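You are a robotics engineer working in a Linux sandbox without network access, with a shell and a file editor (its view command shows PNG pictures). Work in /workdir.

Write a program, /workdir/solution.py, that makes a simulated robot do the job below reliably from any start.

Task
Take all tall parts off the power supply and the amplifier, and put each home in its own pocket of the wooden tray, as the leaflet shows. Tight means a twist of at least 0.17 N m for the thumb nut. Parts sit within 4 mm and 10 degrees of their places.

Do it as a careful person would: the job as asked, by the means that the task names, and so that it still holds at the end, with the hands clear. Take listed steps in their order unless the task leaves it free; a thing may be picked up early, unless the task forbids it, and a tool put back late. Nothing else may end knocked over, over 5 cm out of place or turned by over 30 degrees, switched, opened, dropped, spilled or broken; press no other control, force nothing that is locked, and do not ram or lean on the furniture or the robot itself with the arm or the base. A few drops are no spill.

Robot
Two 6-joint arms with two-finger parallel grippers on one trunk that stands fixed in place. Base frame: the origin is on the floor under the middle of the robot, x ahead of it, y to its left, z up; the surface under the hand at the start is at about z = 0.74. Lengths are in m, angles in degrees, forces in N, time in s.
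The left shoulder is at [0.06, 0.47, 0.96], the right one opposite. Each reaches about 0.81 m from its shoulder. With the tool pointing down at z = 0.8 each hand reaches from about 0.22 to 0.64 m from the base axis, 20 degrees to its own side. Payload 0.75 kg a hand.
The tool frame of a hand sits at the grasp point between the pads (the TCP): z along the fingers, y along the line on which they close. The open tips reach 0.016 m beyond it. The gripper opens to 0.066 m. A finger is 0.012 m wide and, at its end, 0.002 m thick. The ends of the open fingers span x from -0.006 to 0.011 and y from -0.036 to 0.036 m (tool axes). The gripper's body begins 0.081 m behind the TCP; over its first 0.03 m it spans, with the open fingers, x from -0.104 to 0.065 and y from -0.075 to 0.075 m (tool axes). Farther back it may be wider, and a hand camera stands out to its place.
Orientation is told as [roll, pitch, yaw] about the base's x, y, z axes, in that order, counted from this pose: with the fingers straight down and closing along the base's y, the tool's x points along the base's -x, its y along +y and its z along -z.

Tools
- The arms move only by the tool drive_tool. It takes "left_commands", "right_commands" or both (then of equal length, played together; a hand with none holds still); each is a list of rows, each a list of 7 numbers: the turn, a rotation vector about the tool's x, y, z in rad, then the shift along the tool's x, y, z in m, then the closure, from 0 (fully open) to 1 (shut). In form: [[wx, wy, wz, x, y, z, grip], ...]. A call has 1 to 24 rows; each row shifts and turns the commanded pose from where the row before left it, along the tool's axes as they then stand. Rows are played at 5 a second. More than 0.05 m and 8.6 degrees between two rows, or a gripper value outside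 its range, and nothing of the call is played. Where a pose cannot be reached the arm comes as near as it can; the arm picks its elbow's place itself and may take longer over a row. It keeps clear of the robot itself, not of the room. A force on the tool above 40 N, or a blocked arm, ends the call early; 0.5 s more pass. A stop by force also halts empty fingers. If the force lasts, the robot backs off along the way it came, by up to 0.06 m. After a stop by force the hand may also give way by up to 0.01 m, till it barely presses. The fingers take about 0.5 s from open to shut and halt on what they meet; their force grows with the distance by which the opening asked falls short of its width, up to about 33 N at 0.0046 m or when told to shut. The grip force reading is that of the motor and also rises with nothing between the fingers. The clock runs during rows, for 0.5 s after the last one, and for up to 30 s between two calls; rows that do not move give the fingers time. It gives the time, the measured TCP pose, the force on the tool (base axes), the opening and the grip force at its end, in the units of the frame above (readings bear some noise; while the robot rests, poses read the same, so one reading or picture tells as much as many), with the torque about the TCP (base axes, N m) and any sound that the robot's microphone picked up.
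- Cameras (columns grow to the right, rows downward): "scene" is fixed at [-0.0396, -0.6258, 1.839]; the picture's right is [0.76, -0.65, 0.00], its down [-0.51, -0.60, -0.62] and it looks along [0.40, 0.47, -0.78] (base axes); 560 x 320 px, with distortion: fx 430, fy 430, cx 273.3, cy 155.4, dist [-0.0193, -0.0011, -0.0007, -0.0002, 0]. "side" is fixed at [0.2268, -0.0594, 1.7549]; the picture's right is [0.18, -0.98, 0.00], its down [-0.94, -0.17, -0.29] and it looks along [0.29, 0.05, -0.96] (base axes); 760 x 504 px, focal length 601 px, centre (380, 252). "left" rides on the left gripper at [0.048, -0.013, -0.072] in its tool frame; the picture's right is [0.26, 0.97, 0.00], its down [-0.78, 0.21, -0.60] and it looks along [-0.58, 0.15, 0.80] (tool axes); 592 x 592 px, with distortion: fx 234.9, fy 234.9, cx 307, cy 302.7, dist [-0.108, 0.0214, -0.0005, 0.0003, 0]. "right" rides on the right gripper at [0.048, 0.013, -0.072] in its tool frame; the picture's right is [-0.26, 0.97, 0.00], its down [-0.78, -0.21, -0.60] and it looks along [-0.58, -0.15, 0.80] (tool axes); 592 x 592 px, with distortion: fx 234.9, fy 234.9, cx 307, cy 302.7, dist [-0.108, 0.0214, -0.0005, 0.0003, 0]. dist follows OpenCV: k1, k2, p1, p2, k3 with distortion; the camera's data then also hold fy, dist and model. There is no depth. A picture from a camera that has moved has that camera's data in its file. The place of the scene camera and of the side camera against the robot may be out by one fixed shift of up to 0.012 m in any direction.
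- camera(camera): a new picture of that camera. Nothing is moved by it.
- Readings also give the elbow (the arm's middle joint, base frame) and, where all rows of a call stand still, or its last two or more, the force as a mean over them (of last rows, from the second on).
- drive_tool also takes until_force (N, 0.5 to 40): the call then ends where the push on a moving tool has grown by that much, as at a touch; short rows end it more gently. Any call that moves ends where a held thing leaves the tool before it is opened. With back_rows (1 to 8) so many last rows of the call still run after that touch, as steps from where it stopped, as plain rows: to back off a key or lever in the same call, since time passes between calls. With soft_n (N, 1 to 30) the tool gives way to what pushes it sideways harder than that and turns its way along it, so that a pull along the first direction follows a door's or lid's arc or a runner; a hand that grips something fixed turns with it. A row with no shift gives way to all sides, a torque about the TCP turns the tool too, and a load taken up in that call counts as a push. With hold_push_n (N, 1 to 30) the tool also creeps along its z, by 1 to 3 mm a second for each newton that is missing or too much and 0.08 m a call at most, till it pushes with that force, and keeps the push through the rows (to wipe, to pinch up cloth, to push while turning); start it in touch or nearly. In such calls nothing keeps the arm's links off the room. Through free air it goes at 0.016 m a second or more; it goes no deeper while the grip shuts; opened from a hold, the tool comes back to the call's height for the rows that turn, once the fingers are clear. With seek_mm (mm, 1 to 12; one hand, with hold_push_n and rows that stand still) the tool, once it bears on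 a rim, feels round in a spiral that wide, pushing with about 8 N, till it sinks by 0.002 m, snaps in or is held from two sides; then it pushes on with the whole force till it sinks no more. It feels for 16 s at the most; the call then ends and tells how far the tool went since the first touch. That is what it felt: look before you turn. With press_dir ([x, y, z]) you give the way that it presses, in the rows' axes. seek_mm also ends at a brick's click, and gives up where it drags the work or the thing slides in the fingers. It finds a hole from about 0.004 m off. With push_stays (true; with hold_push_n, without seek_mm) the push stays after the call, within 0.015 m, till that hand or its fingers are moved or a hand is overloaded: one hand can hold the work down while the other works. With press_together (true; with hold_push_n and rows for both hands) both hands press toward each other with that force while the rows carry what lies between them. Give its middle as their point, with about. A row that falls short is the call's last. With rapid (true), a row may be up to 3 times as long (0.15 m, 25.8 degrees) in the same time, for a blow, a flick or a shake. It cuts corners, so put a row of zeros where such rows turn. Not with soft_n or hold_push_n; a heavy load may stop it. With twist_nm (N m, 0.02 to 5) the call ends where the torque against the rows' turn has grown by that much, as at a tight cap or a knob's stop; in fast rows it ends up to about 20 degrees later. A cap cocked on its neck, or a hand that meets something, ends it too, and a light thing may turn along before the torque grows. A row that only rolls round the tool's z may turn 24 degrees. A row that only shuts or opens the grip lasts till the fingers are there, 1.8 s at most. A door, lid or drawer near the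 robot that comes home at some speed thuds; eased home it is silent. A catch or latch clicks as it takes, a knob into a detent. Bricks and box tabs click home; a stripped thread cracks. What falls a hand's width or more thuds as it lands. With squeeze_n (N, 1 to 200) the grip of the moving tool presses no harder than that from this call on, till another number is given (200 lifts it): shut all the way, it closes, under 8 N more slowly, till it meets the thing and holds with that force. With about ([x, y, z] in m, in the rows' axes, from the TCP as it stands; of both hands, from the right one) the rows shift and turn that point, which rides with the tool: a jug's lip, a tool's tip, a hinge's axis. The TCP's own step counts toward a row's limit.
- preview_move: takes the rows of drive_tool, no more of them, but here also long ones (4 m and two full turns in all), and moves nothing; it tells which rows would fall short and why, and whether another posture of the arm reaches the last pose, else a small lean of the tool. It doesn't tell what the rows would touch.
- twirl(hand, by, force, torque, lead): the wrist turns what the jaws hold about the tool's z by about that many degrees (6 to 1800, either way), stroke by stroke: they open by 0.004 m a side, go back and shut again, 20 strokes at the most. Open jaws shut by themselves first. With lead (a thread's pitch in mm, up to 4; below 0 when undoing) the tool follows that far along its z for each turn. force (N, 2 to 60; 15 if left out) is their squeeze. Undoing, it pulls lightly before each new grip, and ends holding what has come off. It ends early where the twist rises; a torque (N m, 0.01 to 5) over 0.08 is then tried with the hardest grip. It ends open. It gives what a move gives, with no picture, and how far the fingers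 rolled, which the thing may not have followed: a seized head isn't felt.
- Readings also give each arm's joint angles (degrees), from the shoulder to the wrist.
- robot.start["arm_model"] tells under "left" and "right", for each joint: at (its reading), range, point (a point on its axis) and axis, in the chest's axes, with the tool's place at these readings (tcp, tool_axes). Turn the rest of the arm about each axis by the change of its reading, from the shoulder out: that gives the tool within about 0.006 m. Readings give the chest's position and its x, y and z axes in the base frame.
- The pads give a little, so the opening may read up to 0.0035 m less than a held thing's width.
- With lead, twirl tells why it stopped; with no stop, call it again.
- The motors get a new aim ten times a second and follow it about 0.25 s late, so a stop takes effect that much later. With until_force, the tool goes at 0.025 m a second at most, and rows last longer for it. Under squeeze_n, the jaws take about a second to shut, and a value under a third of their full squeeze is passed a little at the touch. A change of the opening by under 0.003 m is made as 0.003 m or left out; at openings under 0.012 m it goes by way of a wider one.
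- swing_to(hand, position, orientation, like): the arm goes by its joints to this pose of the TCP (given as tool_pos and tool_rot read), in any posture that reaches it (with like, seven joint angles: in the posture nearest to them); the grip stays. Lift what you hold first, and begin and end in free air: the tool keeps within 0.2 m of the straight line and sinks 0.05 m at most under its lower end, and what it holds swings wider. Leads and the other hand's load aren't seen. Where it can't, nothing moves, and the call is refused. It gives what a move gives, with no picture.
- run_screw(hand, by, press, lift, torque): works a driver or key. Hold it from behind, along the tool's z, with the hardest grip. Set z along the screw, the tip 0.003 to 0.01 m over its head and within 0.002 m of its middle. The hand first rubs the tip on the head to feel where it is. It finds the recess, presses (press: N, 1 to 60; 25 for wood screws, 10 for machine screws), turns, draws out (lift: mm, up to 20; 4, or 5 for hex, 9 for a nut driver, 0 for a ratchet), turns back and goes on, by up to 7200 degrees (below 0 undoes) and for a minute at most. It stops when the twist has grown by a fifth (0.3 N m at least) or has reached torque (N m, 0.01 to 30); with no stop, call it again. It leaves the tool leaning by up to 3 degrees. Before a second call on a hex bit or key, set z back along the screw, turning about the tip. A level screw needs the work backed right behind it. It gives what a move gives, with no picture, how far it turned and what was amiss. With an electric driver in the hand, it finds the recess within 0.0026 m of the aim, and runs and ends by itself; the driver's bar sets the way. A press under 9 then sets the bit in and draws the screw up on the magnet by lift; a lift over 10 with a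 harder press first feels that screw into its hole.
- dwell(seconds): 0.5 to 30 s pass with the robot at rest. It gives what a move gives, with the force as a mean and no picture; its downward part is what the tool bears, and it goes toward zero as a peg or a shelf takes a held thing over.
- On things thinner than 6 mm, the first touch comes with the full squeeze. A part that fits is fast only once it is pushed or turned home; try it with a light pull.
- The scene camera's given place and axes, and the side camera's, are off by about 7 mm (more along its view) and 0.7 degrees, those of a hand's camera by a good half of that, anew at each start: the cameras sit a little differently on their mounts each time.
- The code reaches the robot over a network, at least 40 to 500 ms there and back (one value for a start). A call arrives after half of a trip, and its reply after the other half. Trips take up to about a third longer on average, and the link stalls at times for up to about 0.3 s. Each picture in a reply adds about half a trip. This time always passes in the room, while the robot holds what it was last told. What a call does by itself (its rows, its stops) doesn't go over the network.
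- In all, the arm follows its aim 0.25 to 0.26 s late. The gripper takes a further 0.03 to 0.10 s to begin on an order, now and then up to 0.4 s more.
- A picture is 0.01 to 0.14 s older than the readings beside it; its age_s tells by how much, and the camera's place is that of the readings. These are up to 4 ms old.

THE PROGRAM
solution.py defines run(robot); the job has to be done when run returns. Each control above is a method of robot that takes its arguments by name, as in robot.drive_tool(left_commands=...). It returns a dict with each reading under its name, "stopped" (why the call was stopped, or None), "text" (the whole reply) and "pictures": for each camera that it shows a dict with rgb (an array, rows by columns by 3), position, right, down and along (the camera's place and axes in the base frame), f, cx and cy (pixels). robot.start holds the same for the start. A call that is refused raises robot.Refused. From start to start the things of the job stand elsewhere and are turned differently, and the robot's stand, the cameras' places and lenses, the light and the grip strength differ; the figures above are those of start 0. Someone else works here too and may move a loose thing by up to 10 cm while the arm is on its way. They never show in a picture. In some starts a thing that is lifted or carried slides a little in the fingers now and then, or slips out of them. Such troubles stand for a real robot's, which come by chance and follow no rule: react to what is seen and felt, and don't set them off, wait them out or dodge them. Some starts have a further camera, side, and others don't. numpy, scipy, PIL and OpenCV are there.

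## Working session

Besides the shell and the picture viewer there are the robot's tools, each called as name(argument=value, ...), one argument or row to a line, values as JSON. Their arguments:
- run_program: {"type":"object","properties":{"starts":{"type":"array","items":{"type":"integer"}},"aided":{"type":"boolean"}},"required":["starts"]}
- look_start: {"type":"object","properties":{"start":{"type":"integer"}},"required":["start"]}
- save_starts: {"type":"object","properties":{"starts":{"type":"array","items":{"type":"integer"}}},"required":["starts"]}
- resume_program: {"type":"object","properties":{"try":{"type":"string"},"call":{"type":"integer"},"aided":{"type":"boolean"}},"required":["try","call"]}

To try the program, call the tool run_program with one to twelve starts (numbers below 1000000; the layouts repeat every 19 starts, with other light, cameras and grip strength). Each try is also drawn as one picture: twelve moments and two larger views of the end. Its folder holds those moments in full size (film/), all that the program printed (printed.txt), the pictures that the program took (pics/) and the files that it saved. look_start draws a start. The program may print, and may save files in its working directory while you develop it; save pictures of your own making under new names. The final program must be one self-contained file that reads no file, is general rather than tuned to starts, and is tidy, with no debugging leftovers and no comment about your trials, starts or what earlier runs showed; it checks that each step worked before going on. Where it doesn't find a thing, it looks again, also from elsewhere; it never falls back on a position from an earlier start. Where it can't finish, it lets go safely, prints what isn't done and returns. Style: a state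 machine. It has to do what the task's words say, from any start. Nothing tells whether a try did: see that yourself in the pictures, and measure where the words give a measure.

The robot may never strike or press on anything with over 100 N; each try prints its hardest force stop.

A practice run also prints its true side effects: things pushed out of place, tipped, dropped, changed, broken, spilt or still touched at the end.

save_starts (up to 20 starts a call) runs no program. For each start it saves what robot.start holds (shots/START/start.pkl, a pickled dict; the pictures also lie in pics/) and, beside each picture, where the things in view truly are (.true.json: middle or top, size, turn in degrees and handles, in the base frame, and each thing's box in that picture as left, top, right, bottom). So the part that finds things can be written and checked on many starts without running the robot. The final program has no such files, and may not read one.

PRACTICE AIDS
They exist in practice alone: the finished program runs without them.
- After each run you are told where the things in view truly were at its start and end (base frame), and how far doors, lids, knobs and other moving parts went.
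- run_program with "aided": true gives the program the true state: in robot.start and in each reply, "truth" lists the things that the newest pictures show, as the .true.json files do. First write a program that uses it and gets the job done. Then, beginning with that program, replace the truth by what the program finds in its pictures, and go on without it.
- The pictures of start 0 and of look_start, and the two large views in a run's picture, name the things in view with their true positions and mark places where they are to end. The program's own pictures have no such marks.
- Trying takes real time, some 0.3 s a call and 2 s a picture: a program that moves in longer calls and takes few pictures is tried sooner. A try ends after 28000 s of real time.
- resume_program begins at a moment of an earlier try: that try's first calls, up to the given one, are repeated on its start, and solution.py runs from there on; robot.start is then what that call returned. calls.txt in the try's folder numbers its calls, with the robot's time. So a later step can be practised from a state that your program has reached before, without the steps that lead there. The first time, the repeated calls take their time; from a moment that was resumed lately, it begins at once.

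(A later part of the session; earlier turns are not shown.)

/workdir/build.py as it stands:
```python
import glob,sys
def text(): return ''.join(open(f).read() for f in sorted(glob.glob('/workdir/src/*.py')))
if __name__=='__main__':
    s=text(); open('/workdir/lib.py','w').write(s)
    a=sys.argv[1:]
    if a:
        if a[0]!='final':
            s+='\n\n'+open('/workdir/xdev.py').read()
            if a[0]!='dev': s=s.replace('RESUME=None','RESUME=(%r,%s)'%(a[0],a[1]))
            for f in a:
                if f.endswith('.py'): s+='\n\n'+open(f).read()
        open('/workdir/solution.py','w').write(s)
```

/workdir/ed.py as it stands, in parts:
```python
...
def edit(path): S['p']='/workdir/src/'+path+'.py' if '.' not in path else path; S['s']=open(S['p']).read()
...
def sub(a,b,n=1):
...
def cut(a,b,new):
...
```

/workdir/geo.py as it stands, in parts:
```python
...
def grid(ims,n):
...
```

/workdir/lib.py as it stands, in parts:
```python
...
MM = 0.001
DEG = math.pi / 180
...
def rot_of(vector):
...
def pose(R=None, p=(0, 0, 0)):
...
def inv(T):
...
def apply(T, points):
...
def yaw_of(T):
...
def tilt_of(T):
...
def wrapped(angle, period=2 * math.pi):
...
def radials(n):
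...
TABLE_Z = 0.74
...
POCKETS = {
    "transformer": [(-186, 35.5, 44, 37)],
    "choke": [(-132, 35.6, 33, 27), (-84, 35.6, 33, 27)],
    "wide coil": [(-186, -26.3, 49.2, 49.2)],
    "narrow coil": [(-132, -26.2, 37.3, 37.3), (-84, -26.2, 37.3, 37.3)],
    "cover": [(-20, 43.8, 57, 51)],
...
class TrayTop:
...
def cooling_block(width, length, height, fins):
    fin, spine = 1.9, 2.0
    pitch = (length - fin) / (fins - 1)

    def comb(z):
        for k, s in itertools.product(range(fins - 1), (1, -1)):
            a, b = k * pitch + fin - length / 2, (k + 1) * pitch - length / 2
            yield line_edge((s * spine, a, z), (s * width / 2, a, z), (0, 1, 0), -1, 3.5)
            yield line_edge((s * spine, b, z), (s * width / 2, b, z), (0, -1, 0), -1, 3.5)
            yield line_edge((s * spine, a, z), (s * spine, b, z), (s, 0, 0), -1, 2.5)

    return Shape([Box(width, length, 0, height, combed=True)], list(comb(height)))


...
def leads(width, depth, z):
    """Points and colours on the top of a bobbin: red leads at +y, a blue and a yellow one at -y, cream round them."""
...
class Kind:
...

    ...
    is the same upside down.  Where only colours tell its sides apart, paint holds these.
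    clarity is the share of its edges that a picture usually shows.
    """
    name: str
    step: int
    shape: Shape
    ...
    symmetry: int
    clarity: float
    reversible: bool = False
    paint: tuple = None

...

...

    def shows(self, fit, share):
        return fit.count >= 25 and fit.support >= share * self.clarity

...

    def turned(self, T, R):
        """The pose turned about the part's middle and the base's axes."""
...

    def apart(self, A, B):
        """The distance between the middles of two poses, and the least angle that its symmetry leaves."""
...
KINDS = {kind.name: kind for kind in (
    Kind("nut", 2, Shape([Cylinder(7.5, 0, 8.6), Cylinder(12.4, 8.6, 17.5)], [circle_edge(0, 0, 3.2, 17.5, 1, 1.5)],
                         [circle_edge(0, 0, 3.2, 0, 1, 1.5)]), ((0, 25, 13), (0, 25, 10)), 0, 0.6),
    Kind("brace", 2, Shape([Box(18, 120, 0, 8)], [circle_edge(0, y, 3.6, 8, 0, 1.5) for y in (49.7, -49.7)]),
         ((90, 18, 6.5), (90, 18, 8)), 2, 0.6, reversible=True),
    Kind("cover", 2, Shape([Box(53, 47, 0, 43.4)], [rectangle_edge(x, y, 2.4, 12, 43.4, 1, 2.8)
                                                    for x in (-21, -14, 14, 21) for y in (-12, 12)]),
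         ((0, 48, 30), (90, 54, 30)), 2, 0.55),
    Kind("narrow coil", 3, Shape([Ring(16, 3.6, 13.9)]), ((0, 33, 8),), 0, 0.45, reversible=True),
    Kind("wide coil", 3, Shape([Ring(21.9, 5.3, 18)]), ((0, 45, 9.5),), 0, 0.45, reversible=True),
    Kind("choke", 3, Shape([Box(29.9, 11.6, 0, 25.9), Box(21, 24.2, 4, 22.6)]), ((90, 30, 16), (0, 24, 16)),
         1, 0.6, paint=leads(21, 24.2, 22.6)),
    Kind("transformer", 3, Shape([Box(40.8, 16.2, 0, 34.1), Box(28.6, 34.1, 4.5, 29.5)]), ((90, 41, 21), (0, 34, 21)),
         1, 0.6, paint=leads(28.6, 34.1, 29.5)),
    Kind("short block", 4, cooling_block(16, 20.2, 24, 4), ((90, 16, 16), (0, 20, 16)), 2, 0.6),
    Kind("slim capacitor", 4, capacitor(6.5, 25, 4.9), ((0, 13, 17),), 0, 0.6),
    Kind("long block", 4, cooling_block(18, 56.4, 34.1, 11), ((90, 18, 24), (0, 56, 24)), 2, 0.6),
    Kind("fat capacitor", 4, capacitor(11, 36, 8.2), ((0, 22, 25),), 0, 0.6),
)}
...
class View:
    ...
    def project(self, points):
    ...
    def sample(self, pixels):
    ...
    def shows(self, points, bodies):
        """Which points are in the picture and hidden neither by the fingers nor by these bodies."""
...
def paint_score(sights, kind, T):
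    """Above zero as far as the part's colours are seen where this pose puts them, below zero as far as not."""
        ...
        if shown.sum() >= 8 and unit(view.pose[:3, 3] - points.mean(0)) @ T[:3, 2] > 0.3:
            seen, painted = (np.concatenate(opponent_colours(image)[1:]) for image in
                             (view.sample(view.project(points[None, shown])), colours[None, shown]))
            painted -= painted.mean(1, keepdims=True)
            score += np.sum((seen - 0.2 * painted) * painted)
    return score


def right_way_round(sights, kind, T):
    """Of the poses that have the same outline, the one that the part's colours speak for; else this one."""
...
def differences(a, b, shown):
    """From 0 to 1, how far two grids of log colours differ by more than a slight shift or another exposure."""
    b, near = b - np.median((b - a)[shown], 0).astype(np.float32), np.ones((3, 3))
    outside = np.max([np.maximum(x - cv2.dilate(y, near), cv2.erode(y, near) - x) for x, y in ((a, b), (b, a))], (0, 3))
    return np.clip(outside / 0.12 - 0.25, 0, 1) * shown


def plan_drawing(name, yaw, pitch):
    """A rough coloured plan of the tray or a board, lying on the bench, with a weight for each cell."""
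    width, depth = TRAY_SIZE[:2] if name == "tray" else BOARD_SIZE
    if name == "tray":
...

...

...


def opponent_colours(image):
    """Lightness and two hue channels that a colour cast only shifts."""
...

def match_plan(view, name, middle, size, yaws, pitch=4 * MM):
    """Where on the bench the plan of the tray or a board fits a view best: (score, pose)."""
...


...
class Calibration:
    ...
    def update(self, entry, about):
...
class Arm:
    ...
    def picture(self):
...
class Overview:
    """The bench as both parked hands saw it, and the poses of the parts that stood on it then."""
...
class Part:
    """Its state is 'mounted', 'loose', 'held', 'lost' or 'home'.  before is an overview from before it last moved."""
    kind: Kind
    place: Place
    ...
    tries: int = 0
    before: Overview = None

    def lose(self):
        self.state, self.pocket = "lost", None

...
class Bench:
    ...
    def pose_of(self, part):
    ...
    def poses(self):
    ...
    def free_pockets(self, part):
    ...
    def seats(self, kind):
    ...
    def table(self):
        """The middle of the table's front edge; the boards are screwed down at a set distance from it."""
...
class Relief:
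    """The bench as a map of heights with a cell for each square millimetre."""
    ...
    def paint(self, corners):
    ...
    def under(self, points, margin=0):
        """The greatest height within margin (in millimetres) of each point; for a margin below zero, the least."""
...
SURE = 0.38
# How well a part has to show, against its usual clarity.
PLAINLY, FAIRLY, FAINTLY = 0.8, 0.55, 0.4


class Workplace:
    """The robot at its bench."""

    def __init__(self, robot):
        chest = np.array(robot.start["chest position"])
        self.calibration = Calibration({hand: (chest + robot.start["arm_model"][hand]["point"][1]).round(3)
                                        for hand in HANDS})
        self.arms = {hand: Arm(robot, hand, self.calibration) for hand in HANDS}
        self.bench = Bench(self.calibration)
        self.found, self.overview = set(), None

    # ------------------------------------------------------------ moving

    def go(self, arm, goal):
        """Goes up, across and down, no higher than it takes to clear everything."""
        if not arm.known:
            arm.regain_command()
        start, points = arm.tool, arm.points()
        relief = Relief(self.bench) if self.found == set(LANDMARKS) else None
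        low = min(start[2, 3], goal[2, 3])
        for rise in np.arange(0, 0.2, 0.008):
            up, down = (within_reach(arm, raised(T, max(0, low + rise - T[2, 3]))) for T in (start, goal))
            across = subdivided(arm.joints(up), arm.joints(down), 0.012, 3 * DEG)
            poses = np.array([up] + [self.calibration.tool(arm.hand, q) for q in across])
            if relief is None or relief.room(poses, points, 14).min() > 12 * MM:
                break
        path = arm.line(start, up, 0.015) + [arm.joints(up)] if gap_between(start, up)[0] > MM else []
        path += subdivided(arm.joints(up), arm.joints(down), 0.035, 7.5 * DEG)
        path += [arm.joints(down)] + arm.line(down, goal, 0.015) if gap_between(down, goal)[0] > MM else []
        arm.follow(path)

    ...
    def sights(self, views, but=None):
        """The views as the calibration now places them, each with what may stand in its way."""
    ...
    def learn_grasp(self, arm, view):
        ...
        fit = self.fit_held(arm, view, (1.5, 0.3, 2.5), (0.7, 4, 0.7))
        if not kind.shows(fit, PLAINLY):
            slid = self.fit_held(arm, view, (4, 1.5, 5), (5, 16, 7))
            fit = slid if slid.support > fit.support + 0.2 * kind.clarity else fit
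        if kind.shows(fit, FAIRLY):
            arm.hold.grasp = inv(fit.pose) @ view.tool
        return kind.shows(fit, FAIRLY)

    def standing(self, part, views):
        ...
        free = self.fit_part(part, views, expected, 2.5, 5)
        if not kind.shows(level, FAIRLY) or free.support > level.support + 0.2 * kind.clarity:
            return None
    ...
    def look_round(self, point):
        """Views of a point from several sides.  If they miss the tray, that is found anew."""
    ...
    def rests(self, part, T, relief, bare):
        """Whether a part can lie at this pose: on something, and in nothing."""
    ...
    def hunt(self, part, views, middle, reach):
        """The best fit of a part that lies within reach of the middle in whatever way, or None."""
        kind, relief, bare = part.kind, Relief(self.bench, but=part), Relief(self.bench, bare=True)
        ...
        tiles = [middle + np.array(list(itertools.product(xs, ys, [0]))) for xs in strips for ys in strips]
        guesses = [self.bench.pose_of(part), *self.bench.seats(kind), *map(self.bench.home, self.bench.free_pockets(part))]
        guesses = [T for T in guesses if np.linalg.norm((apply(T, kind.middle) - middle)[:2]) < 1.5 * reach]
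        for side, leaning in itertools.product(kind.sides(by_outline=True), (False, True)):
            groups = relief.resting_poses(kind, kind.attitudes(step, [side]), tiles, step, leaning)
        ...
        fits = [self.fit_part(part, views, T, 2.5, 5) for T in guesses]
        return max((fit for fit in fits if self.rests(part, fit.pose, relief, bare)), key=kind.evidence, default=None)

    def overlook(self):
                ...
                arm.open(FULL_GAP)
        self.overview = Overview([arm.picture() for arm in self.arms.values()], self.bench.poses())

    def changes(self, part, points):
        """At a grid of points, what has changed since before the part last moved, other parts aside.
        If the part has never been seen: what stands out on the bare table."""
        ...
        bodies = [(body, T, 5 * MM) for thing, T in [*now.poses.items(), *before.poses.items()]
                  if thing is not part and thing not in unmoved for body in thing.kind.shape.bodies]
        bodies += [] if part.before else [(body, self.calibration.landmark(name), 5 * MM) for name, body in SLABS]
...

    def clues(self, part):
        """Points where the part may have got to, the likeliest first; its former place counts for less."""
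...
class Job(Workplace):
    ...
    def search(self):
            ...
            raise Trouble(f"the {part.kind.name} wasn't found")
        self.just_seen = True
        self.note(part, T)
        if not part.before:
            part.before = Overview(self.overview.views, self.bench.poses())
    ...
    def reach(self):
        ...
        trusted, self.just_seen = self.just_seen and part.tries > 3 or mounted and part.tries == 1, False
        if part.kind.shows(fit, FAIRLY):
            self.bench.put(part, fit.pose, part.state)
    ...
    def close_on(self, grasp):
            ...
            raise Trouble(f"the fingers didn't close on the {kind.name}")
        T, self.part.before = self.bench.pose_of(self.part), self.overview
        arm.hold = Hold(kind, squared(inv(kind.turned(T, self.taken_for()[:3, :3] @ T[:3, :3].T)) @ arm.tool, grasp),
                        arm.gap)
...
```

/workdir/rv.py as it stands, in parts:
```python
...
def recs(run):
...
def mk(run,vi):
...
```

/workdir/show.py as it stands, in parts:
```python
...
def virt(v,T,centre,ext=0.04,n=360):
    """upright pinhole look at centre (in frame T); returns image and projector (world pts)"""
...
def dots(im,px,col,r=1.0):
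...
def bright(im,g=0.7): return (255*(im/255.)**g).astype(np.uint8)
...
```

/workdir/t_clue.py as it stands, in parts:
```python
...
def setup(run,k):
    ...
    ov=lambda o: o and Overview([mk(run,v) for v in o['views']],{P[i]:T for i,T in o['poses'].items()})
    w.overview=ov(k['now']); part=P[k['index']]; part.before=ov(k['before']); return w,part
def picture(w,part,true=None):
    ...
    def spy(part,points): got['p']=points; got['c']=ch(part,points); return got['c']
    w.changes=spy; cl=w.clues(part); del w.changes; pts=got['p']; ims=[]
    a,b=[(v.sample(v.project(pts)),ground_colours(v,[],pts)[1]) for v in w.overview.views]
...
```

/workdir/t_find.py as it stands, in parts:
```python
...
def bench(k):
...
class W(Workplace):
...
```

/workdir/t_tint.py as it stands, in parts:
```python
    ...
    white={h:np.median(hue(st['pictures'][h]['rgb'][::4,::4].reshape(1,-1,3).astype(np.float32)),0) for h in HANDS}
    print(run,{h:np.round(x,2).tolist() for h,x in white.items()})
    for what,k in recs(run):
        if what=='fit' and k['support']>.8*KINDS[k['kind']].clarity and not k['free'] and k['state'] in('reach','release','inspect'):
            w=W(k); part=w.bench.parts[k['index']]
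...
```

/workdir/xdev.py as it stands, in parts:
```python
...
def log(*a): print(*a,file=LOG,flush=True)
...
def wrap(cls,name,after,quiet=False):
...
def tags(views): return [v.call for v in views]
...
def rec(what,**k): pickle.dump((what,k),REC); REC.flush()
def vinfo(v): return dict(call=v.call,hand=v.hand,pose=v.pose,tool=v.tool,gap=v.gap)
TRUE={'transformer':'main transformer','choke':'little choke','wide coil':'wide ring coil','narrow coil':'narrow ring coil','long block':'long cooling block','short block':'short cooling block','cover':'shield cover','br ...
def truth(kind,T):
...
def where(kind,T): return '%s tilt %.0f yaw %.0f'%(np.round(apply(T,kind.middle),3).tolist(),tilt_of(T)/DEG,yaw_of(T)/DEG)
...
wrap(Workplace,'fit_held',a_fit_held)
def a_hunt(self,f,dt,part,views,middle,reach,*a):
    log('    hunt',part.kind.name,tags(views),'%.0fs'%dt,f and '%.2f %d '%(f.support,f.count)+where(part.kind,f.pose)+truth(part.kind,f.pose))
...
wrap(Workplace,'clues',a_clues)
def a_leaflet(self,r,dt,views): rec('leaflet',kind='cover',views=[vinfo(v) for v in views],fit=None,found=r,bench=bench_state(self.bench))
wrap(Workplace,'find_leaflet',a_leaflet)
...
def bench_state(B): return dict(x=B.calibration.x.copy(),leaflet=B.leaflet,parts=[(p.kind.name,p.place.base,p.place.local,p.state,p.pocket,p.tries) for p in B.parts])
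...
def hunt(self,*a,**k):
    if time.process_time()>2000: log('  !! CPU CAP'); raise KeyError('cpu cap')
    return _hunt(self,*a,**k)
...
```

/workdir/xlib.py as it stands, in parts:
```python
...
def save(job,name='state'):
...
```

```bash
cd /workdir; sed -i "s/not k\['free'\]/not k.get('free')/; s/np.round(x,2).tolist()/np.round(x.astype(float),2).tolist()/" t_tint.py; python3 t_tint.py $(ls runs | grep -E '^01[5-8]' | while read r; do [ -f runs/$r/rec.pkl ] && echo $r; done)
```

```text
015_start21 {'left': [0.08, 0.14], 'right': [0.1, 0.17]}
015_start28 {'left': [0.14, 0.19], 'right': [0.07, 0.13]}
016_start40 {'left': [0.06, 0.08], 'right': [0.09, 0.16]}
016_start42 {'left': [0.1, 0.17], 'right': [0.12, 0.18]}
016_start43 {'left': [0.05, 0.07], 'right': [0.19, 0.23]}
016_start44 {'left': [0.08, 0.13], 'right': [0.07, 0.13]}
016_start46 {'left': [0.07, 0.09], 'right': [0.09, 0.16]}
016_start48 {'left': [0.05, 0.11], 'right': [0.05, 0.1]}
017_start60 {'left': [0.05, 0.11], 'right': [0.08, 0.13]}
017_start61 {'left': [0.05, 0.11], 'right': [0.07, 0.14]}
017_start67 {'left': [0.08, 0.12], 'right': [0.07, 0.11]}
017_start68 {'left': [0.08, 0.13], 'right': [0.11, 0.14]}
017_start71 {'left': [0.05, 0.1], 'right': [0.08, 0.12]}
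017_start72 {'left': [0.12, 0.16], 'right': [0.13, 0.18]}
018_start67 {'left': [0.08, 0.12], 'right': [0.07, 0.11]}
018_start71 {'left': [0.05, 0.1], 'right': [0.08, 0.12]}
('brace', False) 23 [-0.2  -0.18 -0.17 -0.14 -0.14] [-0.33 -0.3  -0.26 -0.23 -0.22]
('brace', True) 11 [-0.22 -0.22 -0.19 -0.18 -0.16] [-0.37 -0.37 -0.32 -0.29 -0.26]
('choke', False) 51 [-0.02 -0.    0.02  0.05  0.33] [-0.03  0.01  0.04  0.12  0.41]
('choke', True) 19 [0.   0.   0.02 0.05 0.06] [-0.01 -0.01  0.06  0.1   0.14]
('cover', False) 15 [-0.12 -0.06 -0.01  0.03  0.1 ] [-0.15 -0.07  0.02  0.1   0.22]
('cover', True) 10 [-0.03 -0.02  0.09  0.09  0.11] [-0.04 -0.02  0.19  0.23  0.25]
('fat capacitor', False) 40 [-0.09 -0.06 -0.04 -0.01  0.01] [-0.16 -0.11 -0.05 -0.    0.04]
('fat capacitor', True) 21 [-0.04 -0.04 -0.03 -0.02 -0.01] [-0.07 -0.07 -0.06 -0.03 -0.01]
('long block', False) 38 [-0.08 -0.06 -0.03  0.    0.07] [-0.11 -0.06 -0.01  0.04  0.17]
('long block', True) 21 [0.   0.02 0.03 0.05 0.06] [0.02 0.05 0.08 0.11 0.11]
('narrow coil', False) 44 [-0.15  0.31  0.34  0.35  0.38] [-0.1   0.34  0.42  0.47  0.52]
('narrow coil', True) 18 [0.34 0.34 0.35 0.36 0.37] [0.46 0.48 0.49 0.53 0.55]
('nut', False) 62 [0.03 0.14 0.16 0.18 0.2 ] [0.1  0.42 0.46 0.48 0.51]
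('nut', True) 18 [0.14 0.14 0.16 0.17 0.17] [0.43 0.45 0.48 0.5  0.51]
('short block', False) 19 [-0.12 -0.1  -0.05  0.    0.02] [-0.07 -0.04 -0.01  0.02  0.04]
('short block', True) 11 [0.   0.01 0.03 0.06 0.07] [0.02 0.03 0.07 0.14 0.15]
('slim capacitor', False) 42 [-0.39 -0.3  -0.26 -0.11 -0.07] [-0.78 -0.6  -0.45 -0.38 -0.31]
('slim capacitor', True) 21 [-0.25 -0.15 -0.1  -0.09 -0.08] [-0.6  -0.45 -0.32 -0.3  -0.27]
('transformer', False) 23 [-0.01  0.    0.01  0.04  0.05] [0.   0.01 0.03 0.07 0.11]
('transformer', True) 11 [0.   0.   0.01 0.03 0.04] [0.01 0.01 0.05 0.07 0.07]
('wide coil', False) 21 [0.32 0.34 0.36 0.38 0.39] [0.36 0.41 0.45 0.48 0.5 ]
('wide coil', True) 11 [0.34 0.34 0.35 0.36 0.37] [0.44 0.44 0.47 0.5  0.51]
```

```bash
cd /workdir; cat ed.py; cat > e.py <<'E'
from ed import *
edit('b_models')
sub('''    clarity is the share of its edges that a picture usually shows.
''','''    clarity is the share of its edges that a picture usually shows, and tint its hue against the table's.
''')
sub('''    clarity: float
''','''    clarity: float
    tint: tuple
''')
cut('''    def shows(self, fit, share):''','''    def turned(self, T, R):''','''    def clearness(self, fit):
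        """How well a fit's edges show: about 1 for the part itself."""
        return fit.support / self.clarity if fit.count >= 25 else 0.0

''')
sub('''((0, 25, 13), (0, 25, 10)), 0, 0.6),''','''
         ((0, 25, 13), (0, 25, 10)), 0, 0.6, (0.16, 0.46)),''')
sub('''1.5)]), \n''','''1.5)]),\n''')
sub('''2, 0.6, reversible=True),''','''2, 0.6, (-0.18, -0.29), reversible=True),''')
sub('''2, 0.55),''','''2, 0.55, (0.02, 0.06)),''')
sub('''((0, 33, 8),), 0, 0.45, reversible''','''((0, 33, 8),), 0, 0.45, (0.35, 0.45), reversible''')
sub('''((0, 45, 9.5),), 0, 0.45, reversible''','''((0, 45, 9.5),), 0, 0.45, (0.35, 0.45), reversible''')
sub('''1, 0.6, paint=leads(21''','''1, 0.6, (0.02, 0.05), paint=leads(21''')
sub('''1, 0.6, paint=leads(28''','''1, 0.6, (0.02, 0.05), paint=leads(28''')
sub('''((90, 16, 16), (0, 20, 16)), 2, 0.6),''','''((90, 16, 16), (0, 20, 16)), 2, 0.6, (0, 0.02),
         reversible=True),''')
sub('''((0, 13, 17),), 0, 0.6),''','''((0, 13, 17),), 0, 0.6, (-0.2, -0.48)),''')
sub('''((90, 18, 24), (0, 56, 24)), 2, 0.6),''','''((90, 18, 24), (0, 56, 24)), 2, 0.6, (0, 0.02),
         reversible=True),''')
sub('''((0, 22, 25),), 0, 0.6),''','''((0, 22, 25),), 0, 0.6, (-0.04, -0.05)),''')
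sub('''list(comb(height)))''','''list(comb(height)), list(comb(0)))''')

edit('c_vision')
cut('''    b, near = b - np.median''','''

def plan_drawing''','''    b, near = b - np.median((b - a)[shown], 0).astype(np.float32), np.ones((3, 3))
    spans = [(cv2.erode(x, near), cv2.dilate(x, near)) for x in (b, a)]
    outside = np.max([np.maximum(x - high, low - x) for x, (low, high) in zip((a, b), spans)], (0, 3))
    busy = np.min([(high - low).max(2) for low, high in spans], 0)
    return np.clip((outside - 0.25 * busy) / 0.12 - 0.25, 0, 1) * shown
''')
sub('''def match_plan(''','''def hues(image):
    return np.stack(opponent_colours(image)[1:], -1).reshape(-1, 2)


def match_plan(''')
sub('''            seen, painted = (np.concatenate(opponent_colours(image)[1:]) for image in
                             (view.sample(view.project(points[None, shown])), colours[None, shown]))
            painted -= painted.mean(1, keepdims=True)
''','''            seen, painted = hues(view.sample(view.project(points[None, shown]))), hues(colours[None, shown])
            painted -= painted.mean(0)
''')

edit('e_bench')
sub('''    """Its state is 'mounted', 'loose', 'held', 'lost' or 'home'.  before is an overview from before it last moved."""''',
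'''    """Its state is 'mounted', 'loose', 'held', 'lost' or 'home'.  before is an overview from before it
    last moved, and finds are the poses at which it has been found since."""''')
sub('''    before: Overview = None
''','''    before: Overview = None
    finds: tuple = ()
''')

edit('g_work')
sub('''# How well a part has to show, against its usual clarity.
PLAINLY, FAIRLY, FAINTLY = 0.8, 0.55, 0.4
''','''# How well a part has to show, against its usual clarity.
BEYOND_DOUBT, PLAINLY, LIKELY, FAIRLY = 0.92, 0.8, 0.7, 0.55


class Trail:
    """Where on the bench a part may have got to: how much has changed round each point of a grid."""
    PITCH, MARKED = 1.5 * MM, 0.3

    def __init__(self, part, points, changes):
        self.kind, self.points, self.finds = part.kind, points, part.finds
        self.strength = cv2.GaussianBlur(changes, (0, 0), min(0.5 * part.kind.radius, 0.014) / self.PITCH)
        self.former = part.before.poses.get(part) if part.before else None

    def distances(self, point):
        return np.linalg.norm((self.points - point)[..., :2], axis=-1)

    def clues(self):
        """The likeliest points first.  Its former place is among them: if it is back there, nothing has changed."""
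        left, found = self.strength.copy(), []
        while len(found) < 4 and left.max() > 0.05:
            found.append((left.max(), self.points[np.unravel_index(left.argmax(), left.shape)]))
            left[self.distances(found[-1][1]) < 0.02 + 1.3 * self.kind.radius] = 0
        if self.former is not None:
            found.append((self.MARKED, apply(self.former, self.kind.middle)))
        return [point for _, point in sorted(found, key=lambda entry: -entry[0])]

    def favour(self, T):
        """How far the changes speak for a pose; having been found there in vain speaks against it."""
        strength = self.strength[self.distances(apply(T, self.kind.middle)) < 8 * MM].max(initial=0)
        if self.former is not None and self.kind.apart(T, self.former)[0] < self.kind.radius + 5 * MM:
            strength = max(strength, self.MARKED)
        in_vain = sum(self.kind.apart(T, other)[0] < 8 * MM for other in self.finds)
        return np.clip(strength - self.MARKED, -0.25, 0.25) - 0.1 * in_vain
''')
sub('''        if not kind.shows(fit, PLAINLY):''','''        if kind.clearness(fit) < PLAINLY:''')
sub('''            fit = slid if slid.support > fit.support + 0.2 * kind.clarity else fit
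        if kind.shows(fit, FAIRLY):
            arm.hold.grasp = inv(fit.pose) @ view.tool
        return kind.shows(fit, FAIRLY)
''','''            fit = slid if kind.clearness(slid) > kind.clearness(fit) + 0.2 else fit
        if kind.clearness(fit) >= FAIRLY:
            arm.hold.grasp = inv(fit.pose) @ view.tool
        return kind.clearness(fit) >= FAIRLY

    def likeness(self, part, views, fit):
        """How well a fit's edges show, less what its colour speaks against it."""
        kind, seen = part.kind, [np.zeros((0, 2))]
        points = apply(fit.pose, kind.middle + 0.8 * (kind.cloud - kind.middle))
        for view, bodies in self.sights(views, part):
            colours = hues(view.sample(view.project(points[None])))
            seen.append(colours[view.shows(points, bodies)] - self.table_hue[view.hand])
        seen = np.concatenate(seen)
        off = np.linalg.norm(np.median(seen, 0) - kind.tint) if len(seen) else 0.0
        return kind.clearness(fit) - 1.5 * max(0.0, off - 0.15 - 0.2 * np.linalg.norm(kind.tint))
''')
sub('''        if not kind.shows(level, FAIRLY) or free.support > level.support + 0.2 * kind.clarity:''',
'''        if self.likeness(part, views, level) < FAIRLY or kind.clearness(free) > kind.clearness(level) + 0.2:''')
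sub('''        self.found, self.overview = set(), None
''','''        self.found, self.overview, self.table_hue = set(), None, {}
''')
sub('''        """The best fit of a part that lies within reach of the middle in whatever way, or None."""''',
'''        """Fits of a part that lies within reach of the middle in whatever way."""''')
sub('''        guesses = [self.bench.pose_of(part), *self.bench.seats(kind), *map(self.bench.home, self.bench.free_pockets(part))]
        guesses = [T for T in guesses if np.linalg.norm((apply(T, kind.middle) - middle)[:2]) < 1.5 * reach]
''','''        guesses = [self.bench.pose_of(part), *self.bench.seats(kind), *map(self.bench.home, POCKETS[kind.name])]
        guesses = [T for T in guesses if np.linalg.norm((apply(T, kind.middle) - middle)[:2]) < 2 * reach]
''')
sub('''        return max((fit for fit in fits if self.rests(part, fit.pose, relief, bare)), key=kind.evidence, default=None)
''','''        return [fit for fit in fits if self.rests(part, fit.pose, relief, bare)]
''')
sub('''        self.overview = Overview([arm.picture() for arm in self.arms.values()], self.bench.poses())
''','''        self.overview = Overview([arm.picture() for arm in self.arms.values()], self.bench.poses())
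        self.table_hue = {view.hand: np.median(hues(view.image[::4, ::4]), 0) for view in self.overview.views}
''')
sub('''        """At a grid of points, what has changed since before the part last moved, other parts aside.''','''        """At a grid of points, what has changed since before the part last moved, known moves aside.''')
sub('''if thing is not part and thing not in unmoved for''','''if thing not in unmoved for''')
cut('''    def clues(self, part):''',None,'''    def trail(self, part):
        xs, ys = np.arange(-0.02, 0.54, Trail.PITCH), np.arange(-0.62, 0.62, Trail.PITCH)
        points = apply(self.bench.table(), np.stack(np.meshgrid(xs, ys, [0.016]), -1)[:, :, 0])
        return Trail(part, points, self.changes(part, points))

    def sighting(self, part, trail, middle, reach):
        """Looks for a part round one point; gives the merit of the best find there, and its pose."""
        views = self.look_round(middle) if Relief(self.bench).under(middle, 30) > TABLE_Z - MM else []
        rated = [(self.likeness(part, views, fit) + trail.favour(fit.pose), fit)
                 for fit in (self.hunt(part, views, middle, reach) if views else [])]
        if not rated:
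            return 0.0, None
        merit, fit = max(rated, key=lambda entry: (entry[0] - 0.4) * math.sqrt(entry[1].count))
        return merit, right_way_round(self.sights(views, part), part.kind, fit.pose)

    def find(self, part):
        """Looks for a part along its trail, then ever farther round its last place; gives its pose, or None."""
        trail, last = self.trail(part), apply(self.bench.pose_of(part), part.kind.middle)
        reach, best = 0.015 + 0.5 * part.kind.radius, (0.0, None)
        near = trail.clues()
        near += [last] * all(np.linalg.norm((last - point)[:2]) > 0.7 * reach for point in near)
        for middles, reach, enough in ((near, reach, BEYOND_DOUBT), (last + radials(6) * 0.075, 0.05, PLAINLY)):
            for middle in middles:
                best = max(best, self.sighting(part, trail, middle, reach), key=lambda entry: entry[0])
                if best[0] >= enough:
                    break
            if best[0] >= LIKELY:
                return best[1]
        return None
''')

edit('h_states')
sub('''        self.just_seen = True
''','''        self.just_seen = True
        part.finds += (T,)
''')
sub('''        if part.kind.shows(fit, FAIRLY):''','''        if self.likeness(part, [view], fit) >= FAIRLY:''')
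sub('''        T, self.part.before = self.bench.pose_of(self.part), self.overview
''','''        T, self.part.before, self.part.finds = self.bench.pose_of(self.part), self.overview, ()
''')
E
python3 e.py; python3 build.py; grep -n "shows(fit\|evidence\|kind.shows" lib.py
```

```text
"""tiny edit helper: edit(path); sub(a,b); cut(a,b,new); files are written at once"""
S={}
def edit(path): S['p']='/workdir/src/'+path+'.py' if '.' not in path else path; S['s']=open(S['p']).read()
def _w(): open(S['p'],'w').write(S['s'])
def sub(a,b,n=1):
    if S['s'].count(a)!=n: print('!! FAILED',S['p'],S['s'].count(a),repr(a[:70])); return
    S['s']=S['s'].replace(a,b); _w()
def cut(a,b,new):
    s=S['s']
    if a not in s or (b and b not in s[s.index(a):]): print('!! FAILED',S['p'],repr(a[:50]),repr(b)); return
    i=s.index(a); j=s.index(b,i) if b else len(s)
    S['s']=s[:i]+new+s[j:]; _w()
```

```bash
cd /workdir; cat > e.py <<'E'
from ed import *
edit('xdev.py')
cut('def a_hunt(','def a_leaflet(','''LAST={}
def a_hunt(self,fits,dt,part,views,middle,reach,*a): LAST.update(views=views,fits=fits)
wrap(Workplace,'hunt',a_hunt,True)
def a_sighting(self,r,dt,part,trail,middle,reach):
    merit,T=r; views=LAST.pop('views',[]); fits=LAST.pop('fits',[])
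    f=None if T is None else min(fits,key=lambda f:part.kind.apart(f.pose,T)[0])
    log('    hunt',part.kind.name,tags(views),'%.0fs'%dt,f and 'M %.2f (%.2f %d, fav %.2f) '%(merit,f.support,f.count,trail.favour(T))+where(part.kind,T)+truth(part.kind,T))
    rec('hunt',kind=part.kind.name,index=self.bench.parts.index(part),views=[vinfo(v) for v in views],middle=middle,reach=reach,fit=T,support=f and f.support,merit=merit,bench=bench_state(self.bench),truth=R[0].truth,hue=self.table_hue)
wrap(Workplace,'sighting',a_sighting)
def a_clues(self,r,dt,part):
    log('    clues',part.kind.name,' '.join('(%.3f %.3f: %.2f)'%(p[0],p[1],r.strength[r.distances(p)<2*MM].max(initial=0)) for p in r.clues()))
    ov=lambda o: o and dict(views=[vinfo(v) for v in o.views],poses={self.bench.parts.index(p):T for p,T in o.poses.items()})
    rec('clues',kind=part.kind.name,index=self.bench.parts.index(part),now=ov(self.overview),before=ov(part.before),bench=bench_state(self.bench),truth=R[0].truth,views=[],fit=None)
wrap(Workplace,'trail',a_clues)
''')
sub("time.process_time()>2000","time.process_time()>2500")
edit('t_clue.py')
sub("cl=w.clues(part)","cl=w.trail(part).clues()")
sub("part.before=ov(k['before']); return","part.before=ov(k['before']); w.table_hue={v.hand: np.median(hues(v.image[::4, ::4]), 0) for v in w.overview.views}; return")
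E
python3 e.py; cat > t_cred.py <<'E'
from t_clue import *
run=sys.argv[1]; want=set(map(int,sys.argv[2:]))
for what,k in recs(run):
    if what=='clues': K=k; w=None
    if what=='hunt' and k['views'] and k['views'][0]['call'] in want:
        if w is None: w,part=setup(run,K); tr=w.trail(part); print(part.kind.name,np.round(tr.clues(),3)[:,:2].tolist(),w.table_hue)
        views=[mk(run,v) for v in k['views']]; w.look_round=lambda m: views; t=time.time()
        m,T=w.sighting(part,tr,k['middle'],k['reach']); c=apply(T,part.kind.middle)
        th=[t for t in k['truth'] if t['name']==TRUE.get(part.kind.name,part.kind.name)]
        print('  ',views[0].call,'%.0fs merit %.2f fav %.2f'%(time.time()-t,m,tr.favour(T)),np.round(c,3),'tilt %.0f'%(tilt_of(T)/DEG),'d %.0f'%(1e3*min([np.linalg.norm(c-t['centre']) for t in th] or [-1])))
E
python3 t_cred.py 018_start71 51 263 472 478 614 667 837 1028 1120 & python3 t_cred.py 018_start71 1246 1406 1494 1570 1650 1861 1195; wait
```

```text
cover [[0.65, 0.192], [0.607, 0.132], [0.724, 0.202], [0.807, -0.318]] {'left': array([0.07729197, 0.17046344], dtype=float32), 'right': array([0.09051418, 0.14087367], dtype=float32)}
   51 31s merit 1.31 fav 0.25 [0.667 0.177 0.762] tilt 0 d 4
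nut [[0.425, 0.16], [0.514, 0.253], [0.408, 0.335], [0.67, 0.183], [0.399, 0.359]] {'left': array([0.07598591, 0.16503143], dtype=float32), 'right': array([0.09237337, 0.14107847], dtype=float32)}
   263 13s merit 0.96 fav 0.25 [0.425 0.159 0.761] tilt 178 d -1000
cover [[0.667, 0.178], [0.52, -0.443], [0.451, 0.226], [0.658, 0.226], [0.836, -0.434]] {'left': array([0.07410812, 0.1560986 ], dtype=float32), 'right': array([0.08759785, 0.13817215], dtype=float32)}
   472 20s merit 0.40 fav 0.00 [0.665 0.186 0.764] tilt 171 d 20
   478 32s merit 0.39 fav -0.25 [0.659 0.082 0.815] tilt 139 d 101
narrow coil [[0.393, -0.447], [0.528, -0.443], [0.671, 0.179], [0.512, 0.246], [0.553, -0.333]] {'left': array([0.07598591, 0.16529083], dtype=float32), 'right': array([0.09069681, 0.14189339], dtype=float32)}
   614 8s merit -0.02 fav -0.13 [ 0.537 -0.426  0.789] tilt 70 d 150
narrow coil [[0.54, -0.438], [0.5, -0.431], [0.671, 0.175], [0.393, -0.447], [0.514, -0.47]] {'left': array([0.07816458, 0.17217755], dtype=float32), 'right': array([0.09097171, 0.13965702], dtype=float32)}
   667 10s merit 0.63 fav 0.25 [ 0.54  -0.427  0.782] tilt 73 d 152
wide coil [[0.47, 0.21], [0.458, 0.252], [0.359, 0.275], [0.537, -0.441], [0.504, 0.244]] {'left': array([0.07517195, 0.16210437], dtype=float32), 'right': array([0.08701134, 0.13916183], dtype=float32)}
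   837 10s merit 1.34 fav 0.25 [0.467 0.23  0.757] tilt 4 d 3
transformer [[0.458, 0.335], [0.835, -0.333], [0.359, 0.286], [0.358, 0.353], [0.673, 0.17]] {'left': array([0.07696104, 0.17340636], dtype=float32), 'right': array([0.09237337, 0.14254498], dtype=float32)}
   1028 16s merit 1.00 fav 0.00 [0.458 0.336 0.764] tilt 180 d 4
transformer [[0.551, 0.51], [0.53, 0.132], [0.56, 0.455], [0.598, 0.542], [0.505, 0.478]] {'left': array([0.07878113, 0.17297554], dtype=float32), 'right': array([0.08961225, 0.13993049], dtype=float32)}
   1120 14s merit 0.97 fav 0.25 [0.555 0.511 0.759] tilt 90 d 4
short block [[0.424, -0.275], [0.416, -0.393], [0.359, 0.256], [0.359, 0.299], [0.518, 0.126]] {'left': array([0.07816458, 0.17425513], dtype=float32), 'right': array([0.08701134, 0.13882113], dtype=float32)}
   1195 18s merit 1.38 fav 0.25 [ 0.433 -0.28   0.751] tilt 1 d 3
slim capacitor [[0.48, -0.329], [0.671, 0.176], [0.45, -0.447], [0.457, 0.118], [0.537, -0.331]] {'left': array([0.07796144, 0.17154539], dtype=float32), 'right': array([0.08701134, 0.13862228], dtype=float32)}
   1246 12s merit 1.06 fav 0.25 [ 0.475 -0.326  0.759] tilt 177 d 3
long block [[0.518, -0.447], [0.546, -0.343], [0.521, 0.125]] {'left': array([0.07696104, 0.17290473], dtype=float32), 'right': array([0.08791494, 0.13969159], dtype=float32)}
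   1406 42s merit 0.28 fav -0.24 [ 0.521 -0.35   0.789] tilt 89 d 27
long block [[0.503, -0.351], [0.67, 0.17], [0.533, -0.441], [0.357, 0.305], [0.512, 0.127]] {'left': array([0.07696104, 0.16493344], dtype=float32), 'right': array([0.08701134, 0.13881588], dtype=float32)}
   1494 34s merit 0.52 fav -0.21 [ 0.531 -0.447  0.765] tilt 2 d 19
long block [[0.498, -0.294], [0.517, -0.339], [0.562, -0.291], [0.503, -0.165], [0.452, 0.123]] {'left': array([0.07878113, 0.17831099], dtype=float32), 'right': array([0.08961225, 0.13965702], dtype=float32)}
   1570 39s merit 1.31 fav 0.25 [ 0.518 -0.289  0.757] tilt 1 d 4
fat capacitor [[0.477, -0.393], [0.514, 0.129], [0.452, 0.12], [0.475, -0.138], [0.494, -0.452]] {'left': array([0.07774329, 0.17720175], dtype=float32), 'right': array([0.08894753, 0.13881588], dtype=float32)}
   1650 13s merit 1.02 fav 0.00 [ 0.478 -0.393  0.766] tilt 1 d 3
long block [[0.434, -0.164], [0.508, -0.167], [0.531, -0.447], [0.671, 0.175], [0.528, -0.417]] {'left': array([0.0763731 , 0.17580009], dtype=float32), 'right': array([0.08961225, 0.14191127], dtype=float32)}
   1861 34s merit 0.30 fav -0.09 [ 0.452 -0.196  0.781] tilt 81 d 35
```

```bash
cd /workdir; cat > t_paint.py <<'E'
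from t_find import *
ims=[]
for run in sys.argv[1:]:
  for what,k in recs(run):
    if what=='hunt' and KINDS[k['kind']].paint and k['fit'] is not None and k['support']>.4:
        w=W(k); part=w.bench.parts[k['index']]; kind=part.kind; views=[mk(run,v) for v in k['views']]; T=k['fit']; s=w.sights(views,part)
        Ts=[T]+[kind.turned(T, rot_of(axis * math.pi)) for axis in T[:3, :3].T]; m=apply(T,kind.middle)
        th=[t for t in k['truth'] if t['name']==TRUE[kind.name]]; t=th and min(th,key=lambda t:np.linalg.norm(m-t['centre']))
        print(run,views[0].call,kind.name,' '.join('(t%d y%d: %.2f)'%(tilt_of(X)/DEG,yaw_of(X)/DEG,paint_score(s,kind,X)) for X in Ts),t and (t['tilt'],t['yaw']))
        if views[0].call in(1028,1086,1120,896):
            X=min(Ts,key=lambda X:abs(tilt_of(X)/DEG-t['tilt'])+abs(wrapped(yaw_of(X)-t['yaw']*DEG))/DEG)
            for v in views:
                im,pr=virt(v,X,kind.middle,.032,300); im=bright(im); dots(im,pr(apply(X,kind.paint[0])),(0,255,0),1); ims.append(im)
geo.save('rv',geo.grid(ims,6))
E
python3 t_paint.py 018_start71
```

```text
018_start71 896 choke (t13 y87: -7.34) (t166 y87: 0.00) (t166 y-92: 0.00) (t13 y-92: 2.04) (14, -93.0)
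018_start71 945 choke (t0 y86: -7.57) (t179 y86: 0.00) (t179 y-93: 0.00) (t0 y-93: 1.34) (0, -93.0)
018_start71 1028 transformer (t0 y-84: -1.31) (t179 y-84: 0.00) (t179 y95: 0.00) (t0 y95: -6.48) (0, -85.0)
018_start71 1086 transformer (t0 y-95: -5.54) (t179 y-95: 0.00) (t179 y84: 0.00) (t0 y84: -5.46) (180, -95.0)
018_start71 1120 transformer (t89 y-67: -0.26) (t90 y-67: -1.81) (t90 y112: -1.78) (t89 y112: -2.22) (90, 90.0)
018_start71 1147 transformer (t89 y-55: -0.25) (t90 y-55: -1.84) (t90 y124: -1.76) (t89 y124: -2.06) (90, 90.0)
```

View /workdir/v/rv.png

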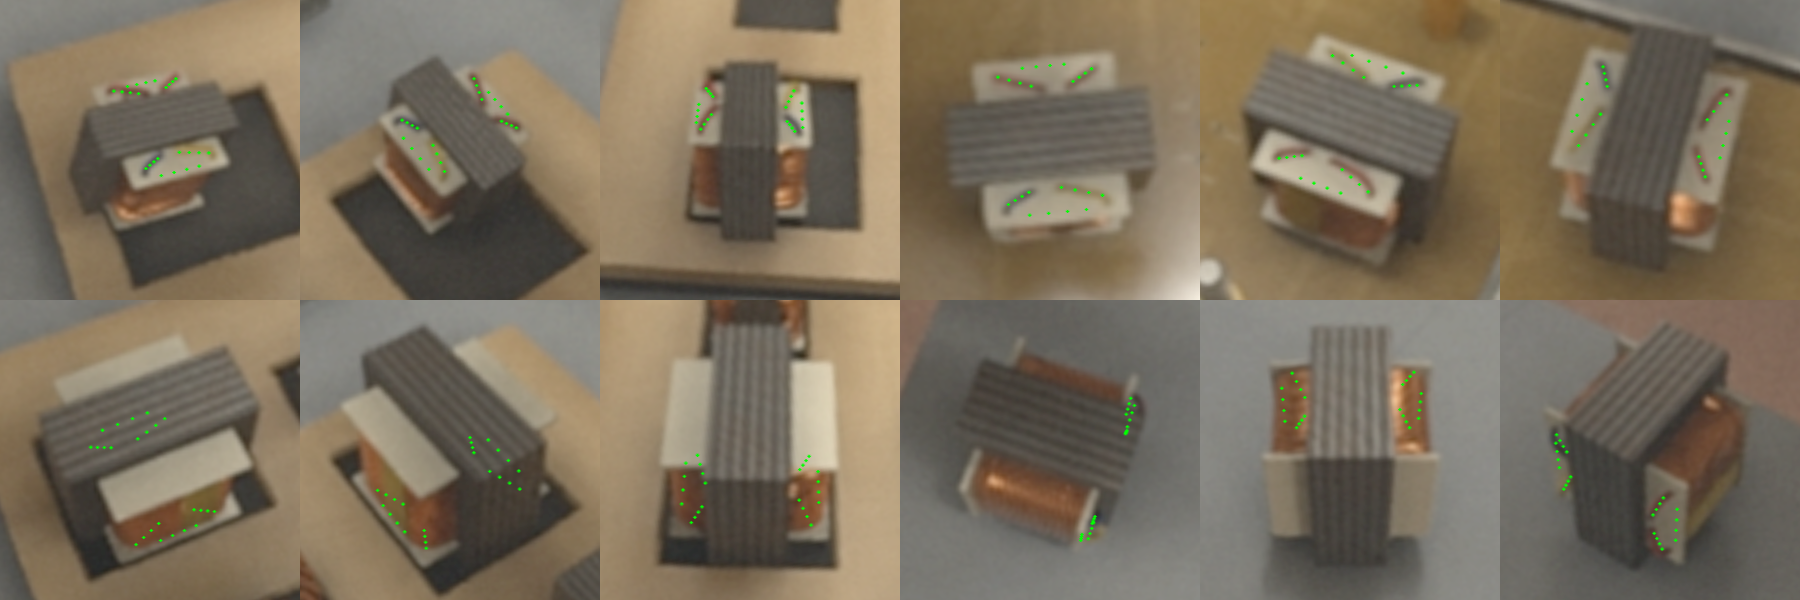

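```bash
cd /workdir; cat > e.py <<'E'
from ed import *
edit('c_vision')
sub("(seen - 0.2 * painted)","(seen - 0.06 * painted)")
E
python3 e.py; python3 build.py dev xdrop.py; cp -r src src_019
```

```text
(no output)
```

run_program(
  starts=[81,86],
  aided=true,
)

```text
start 81: the program crashed; ended at 7020 s after 2223 calls; force stops 0; side effects: none; picture: runs/019_start81/film.png
truly, at the start (base frame, m): pocket tray middle [0.484, -0.018, 0.746], turned 94.0 degrees; main transformer middle [0.51, 0.383, 0.764], turned -90.0 degrees; little choke middle [0.578, 0.3, 0.76], turned -90.0 degrees; little choke middle [0.442, 0.3, 0.76], turned -90.0 degrees; wide ring coil middle [0.51, 0.3, 0.755], turned -90.0 degrees; narrow ring coil middle [0.442, -0.291, 0.753], turned -90.0 degrees; narrow ring coil middle [0.442, -0.399, 0.753], turned -90.0 degrees; long cooling block middle [0.566, -0.291, 0.764], turned -90.0 degrees; long cooling block middle [0.566, -0.399, 0.764], turned -90.0 degrees; short cooling block middle [0.465, -0.345, 0.759], turned -90.0 degrees; fat capacitor middle [0.58, -0.345, 0.765], turned -90.0 degrees; fat capacitor middle [0.526, -0.345, 0.765], turned -90.0 degrees; slim capacitor middle [0.499, -0.291, 0.759], turned -90.0 degrees; slim capacitor middle [0.499, -0.399, 0.759], turned -90.0 degrees; shield cover middle [0.633, 0.405, 0.766], turned -99.0 degrees; steel brace middle [0.51, 0.383, 0.793], turned -90.0 degrees
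truly, at the end (base frame, m): pocket tray middle [0.483, -0.019, 0.746], turned 94.0 degrees; main transformer middle [0.458, -0.206, 0.763], turned 93.0 degrees; little choke middle [0.452, -0.105, 0.759], turned 94.0 degrees; little choke middle [0.454, -0.153, 0.759], turned 93.0 degrees; wide ring coil middle [0.52, -0.202, 0.755], turned -85.0 degrees; narrow ring coil middle [0.514, -0.102, 0.753], turned -71.0 degrees; narrow ring coil middle [0.518, -0.147, 0.753], turned -73.0 degrees; long cooling block middle [0.561, -0.168, 0.761], turned -129.0 degrees; long cooling block middle [0.467, 0.098, 0.763], turned 94.0 degrees; short cooling block middle [0.515, 0.141, 0.758], turned 93.0 degrees; fat capacitor middle [0.472, 0.14, 0.764], turned 54.0 degrees; fat capacitor middle [0.431, 0.138, 0.764], turned 76.0 degrees; slim capacitor middle [0.486, 0.179, 0.758], turned 59.0 degrees; slim capacitor middle [0.441, 0.176, 0.758], turned -22.0 degrees; shield cover middle [0.441, -0.042, 0.767], turned -87.0 degrees; steel brace middle [0.474, 0.02, 0.75], turned 94.0 degrees
e left hand
carry: the cover left the left hand
carry: the narrow coil left the right hand
carry: the narrow coil left the right hand
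carry: the wide coil left the left hand
carry: the choke left the left hand
carry: stopped in row 12 (right hand): the held thing left the tool; the commanded pose is now the measured one
carry: stopped in row 14 (right hand): the held thing left the tool; the commanded pose is now the measured one
carry: the choke left the left hand
carry: the transformer left the left hand
carry: the short block left the right hand
carry: the slim capacitor left the right hand
carry: the slim capacitor left the right hand
carry: the long block left the right hand
grip: the fingers didn't close on the long block
carry: the long block left the right hand
grip: the fingers didn't get down round the long block
grip: the fingers didn't close on the long block
grip: the fingers didn't close on the long block
grip: the fingers didn't close on the long block
carry: the fat capacitor left the right hand
carry: the fat capacitor left the right hand
grip: the fingers didn't close on the long block
grip: the fingers didn't close on the long block
Traceback (most recent call last):
  File "solution.py", line 2397, in run
    try: job.run()
         ~~~~~~~^^
  File "solution.py", line 1969, in run
    state = getattr(self, state.name.lower())()
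  File "solution.py", line 2374, in g
    try: r=f(self)
           ~^^^^^^
  File "solution.py", line 2022, in search
    T = self.find(part)
  File "solution.py", line 2297, in g
    try: r=f(self,*a,**k)
           ~^^^^^^^^^^^^^
  File "solution.py", line 1931, in find
    best = max(best, self.sighting(part, trail, middle, reach), key=lambda entry: entry[0])
                     ~~~~~~~~~~~~~^^^^^^^^^^^^^^^^^^^^^^^^^^^^
  File "solution.py", line 2297, in g
    try: r=f(self,*a,**k)
           ~^^^^^^^^^^^^^
  File "solution.py", line 1917, in sighting
    for fit in (self.hunt(part, views, middle, reach) if views else [])]
                ~~~~~~~~~^^^^^^^^^^^^^^^^^^^^^^^^^^^^
  File "solution.py", line 2401, in hunt
    if time.process_time()>2500: log('  !! CPU CAP'); raise KeyError('cpu cap')
                                                      ^^^^^^^^^^^^^^^^^^^^^^^^^
KeyError: 'cpu cap'

start 86: the program ran to its end; ended at 6158 s after 2031 calls; force stops 0; side effects: none; picture: runs/019_start86/film.png
truly, at the start (base frame, m): pocket tray middle [0.504, -0.01, 0.746], turned 77.0 degrees; main transformer middle [0.51, 0.383, 0.764], turned -90.0 degrees; little choke middle [0.578, 0.3, 0.76], turned -90.0 degrees; little choke middle [0.442, 0.3, 0.76], turned -90.0 degrees; wide ring coil middle [0.51, 0.3, 0.755], turned -90.0 degrees; narrow ring coil middle [0.442, -0.291, 0.753], turned -90.0 degrees; narrow ring coil middle [0.442, -0.399, 0.753], turned -90.0 degrees; long cooling block middle [0.566, -0.291, 0.764], turned -90.0 degrees; long cooling block middle [0.566, -0.399, 0.764], turned -90.0 degrees; short cooling block middle [0.465, -0.345, 0.759], turned -90.0 degrees; fat capacitor middle [0.58, -0.345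, 0.765], turned -90.0 degrees; fat capacitor middle [0.526, -0.345, 0.765], turned -90.0 degrees; slim capacitor middle [0.499, -0.291, 0.759], turned -90.0 degrees; slim capacitor middle [0.499, -0.399, 0.759], turned -90.0 degrees; shield cover middle [0.682, 0.242, 0.761], turned 3.0 degrees; steel brace middle [0.51, 0.383, 0.793], turned -90.0 degrees
truly, at the end (base frame, m): pocket tray middle [0.509, -0.011, 0.746], turned 75.0 degrees; main transformer middle [0.427, -0.182, 0.763], turned 75.0 degrees; little choke middle [0.441, -0.129, 0.759], turned 75.0 degrees; little choke middle [0.451, -0.083, 0.759], turned 75.0 degrees; wide ring coil middle [0.486, -0.197, 0.755], turned -163.0 degrees; narrow ring coil middle [0.514, -0.102, 0.753], turned 156.0 degrees; narrow ring coil middle [0.498, -0.145, 0.753], turned -77.0 degrees; long cooling block middle [0.492, -0.069, 0.761], turned -71.0 degrees; long cooling block middle [0.407, -0.029, 0.756], turned -15.0 degrees; short cooling block middle [0.587, 0.13, 0.758], turned 75.0 degrees; fat capacitor middle [0.546, 0.143, 0.764], turned -152.0 degrees; fat capacitor middle [0.509, 0.153, 0.764], turned -16.0 degrees; slim capacitor middle [0.573, 0.173, 0.758], turned 139.0 degrees; slim capacitor middle [0.53, 0.186, 0.758], turned 160.0 degrees; shield cover middle [0.461, -0.018, 0.767], turned -104.0 degrees; steel brace middle [0.512, 0.027, 0.75], turned -105.0 degrees
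carry: the nut left the left hand
carry: the nut left the left hand
carry: the brace left the left hand
carry: the cover left the left hand
carry: the narrow coil left the right hand
pull: stopped in row 6 (right hand): the held thing left the tool; the commanded pose is now the measured one
carry: the narrow coil left the right hand
carry: the wide coil left the left hand
carry: the choke left the left hand
carry: the choke left the left hand
carry: the transformer left the left hand
carry: the short block left the right hand
carry: the slim capacitor left the right hand
carry: the slim capacitor left the right hand
carry: the long block left the right hand
carry: the long block left the right hand
carry: the fat capacitor left the right hand
carry: the fat capacitor left the right hand
search: the long block wasn't found
Not in the tray: long block, long block
```

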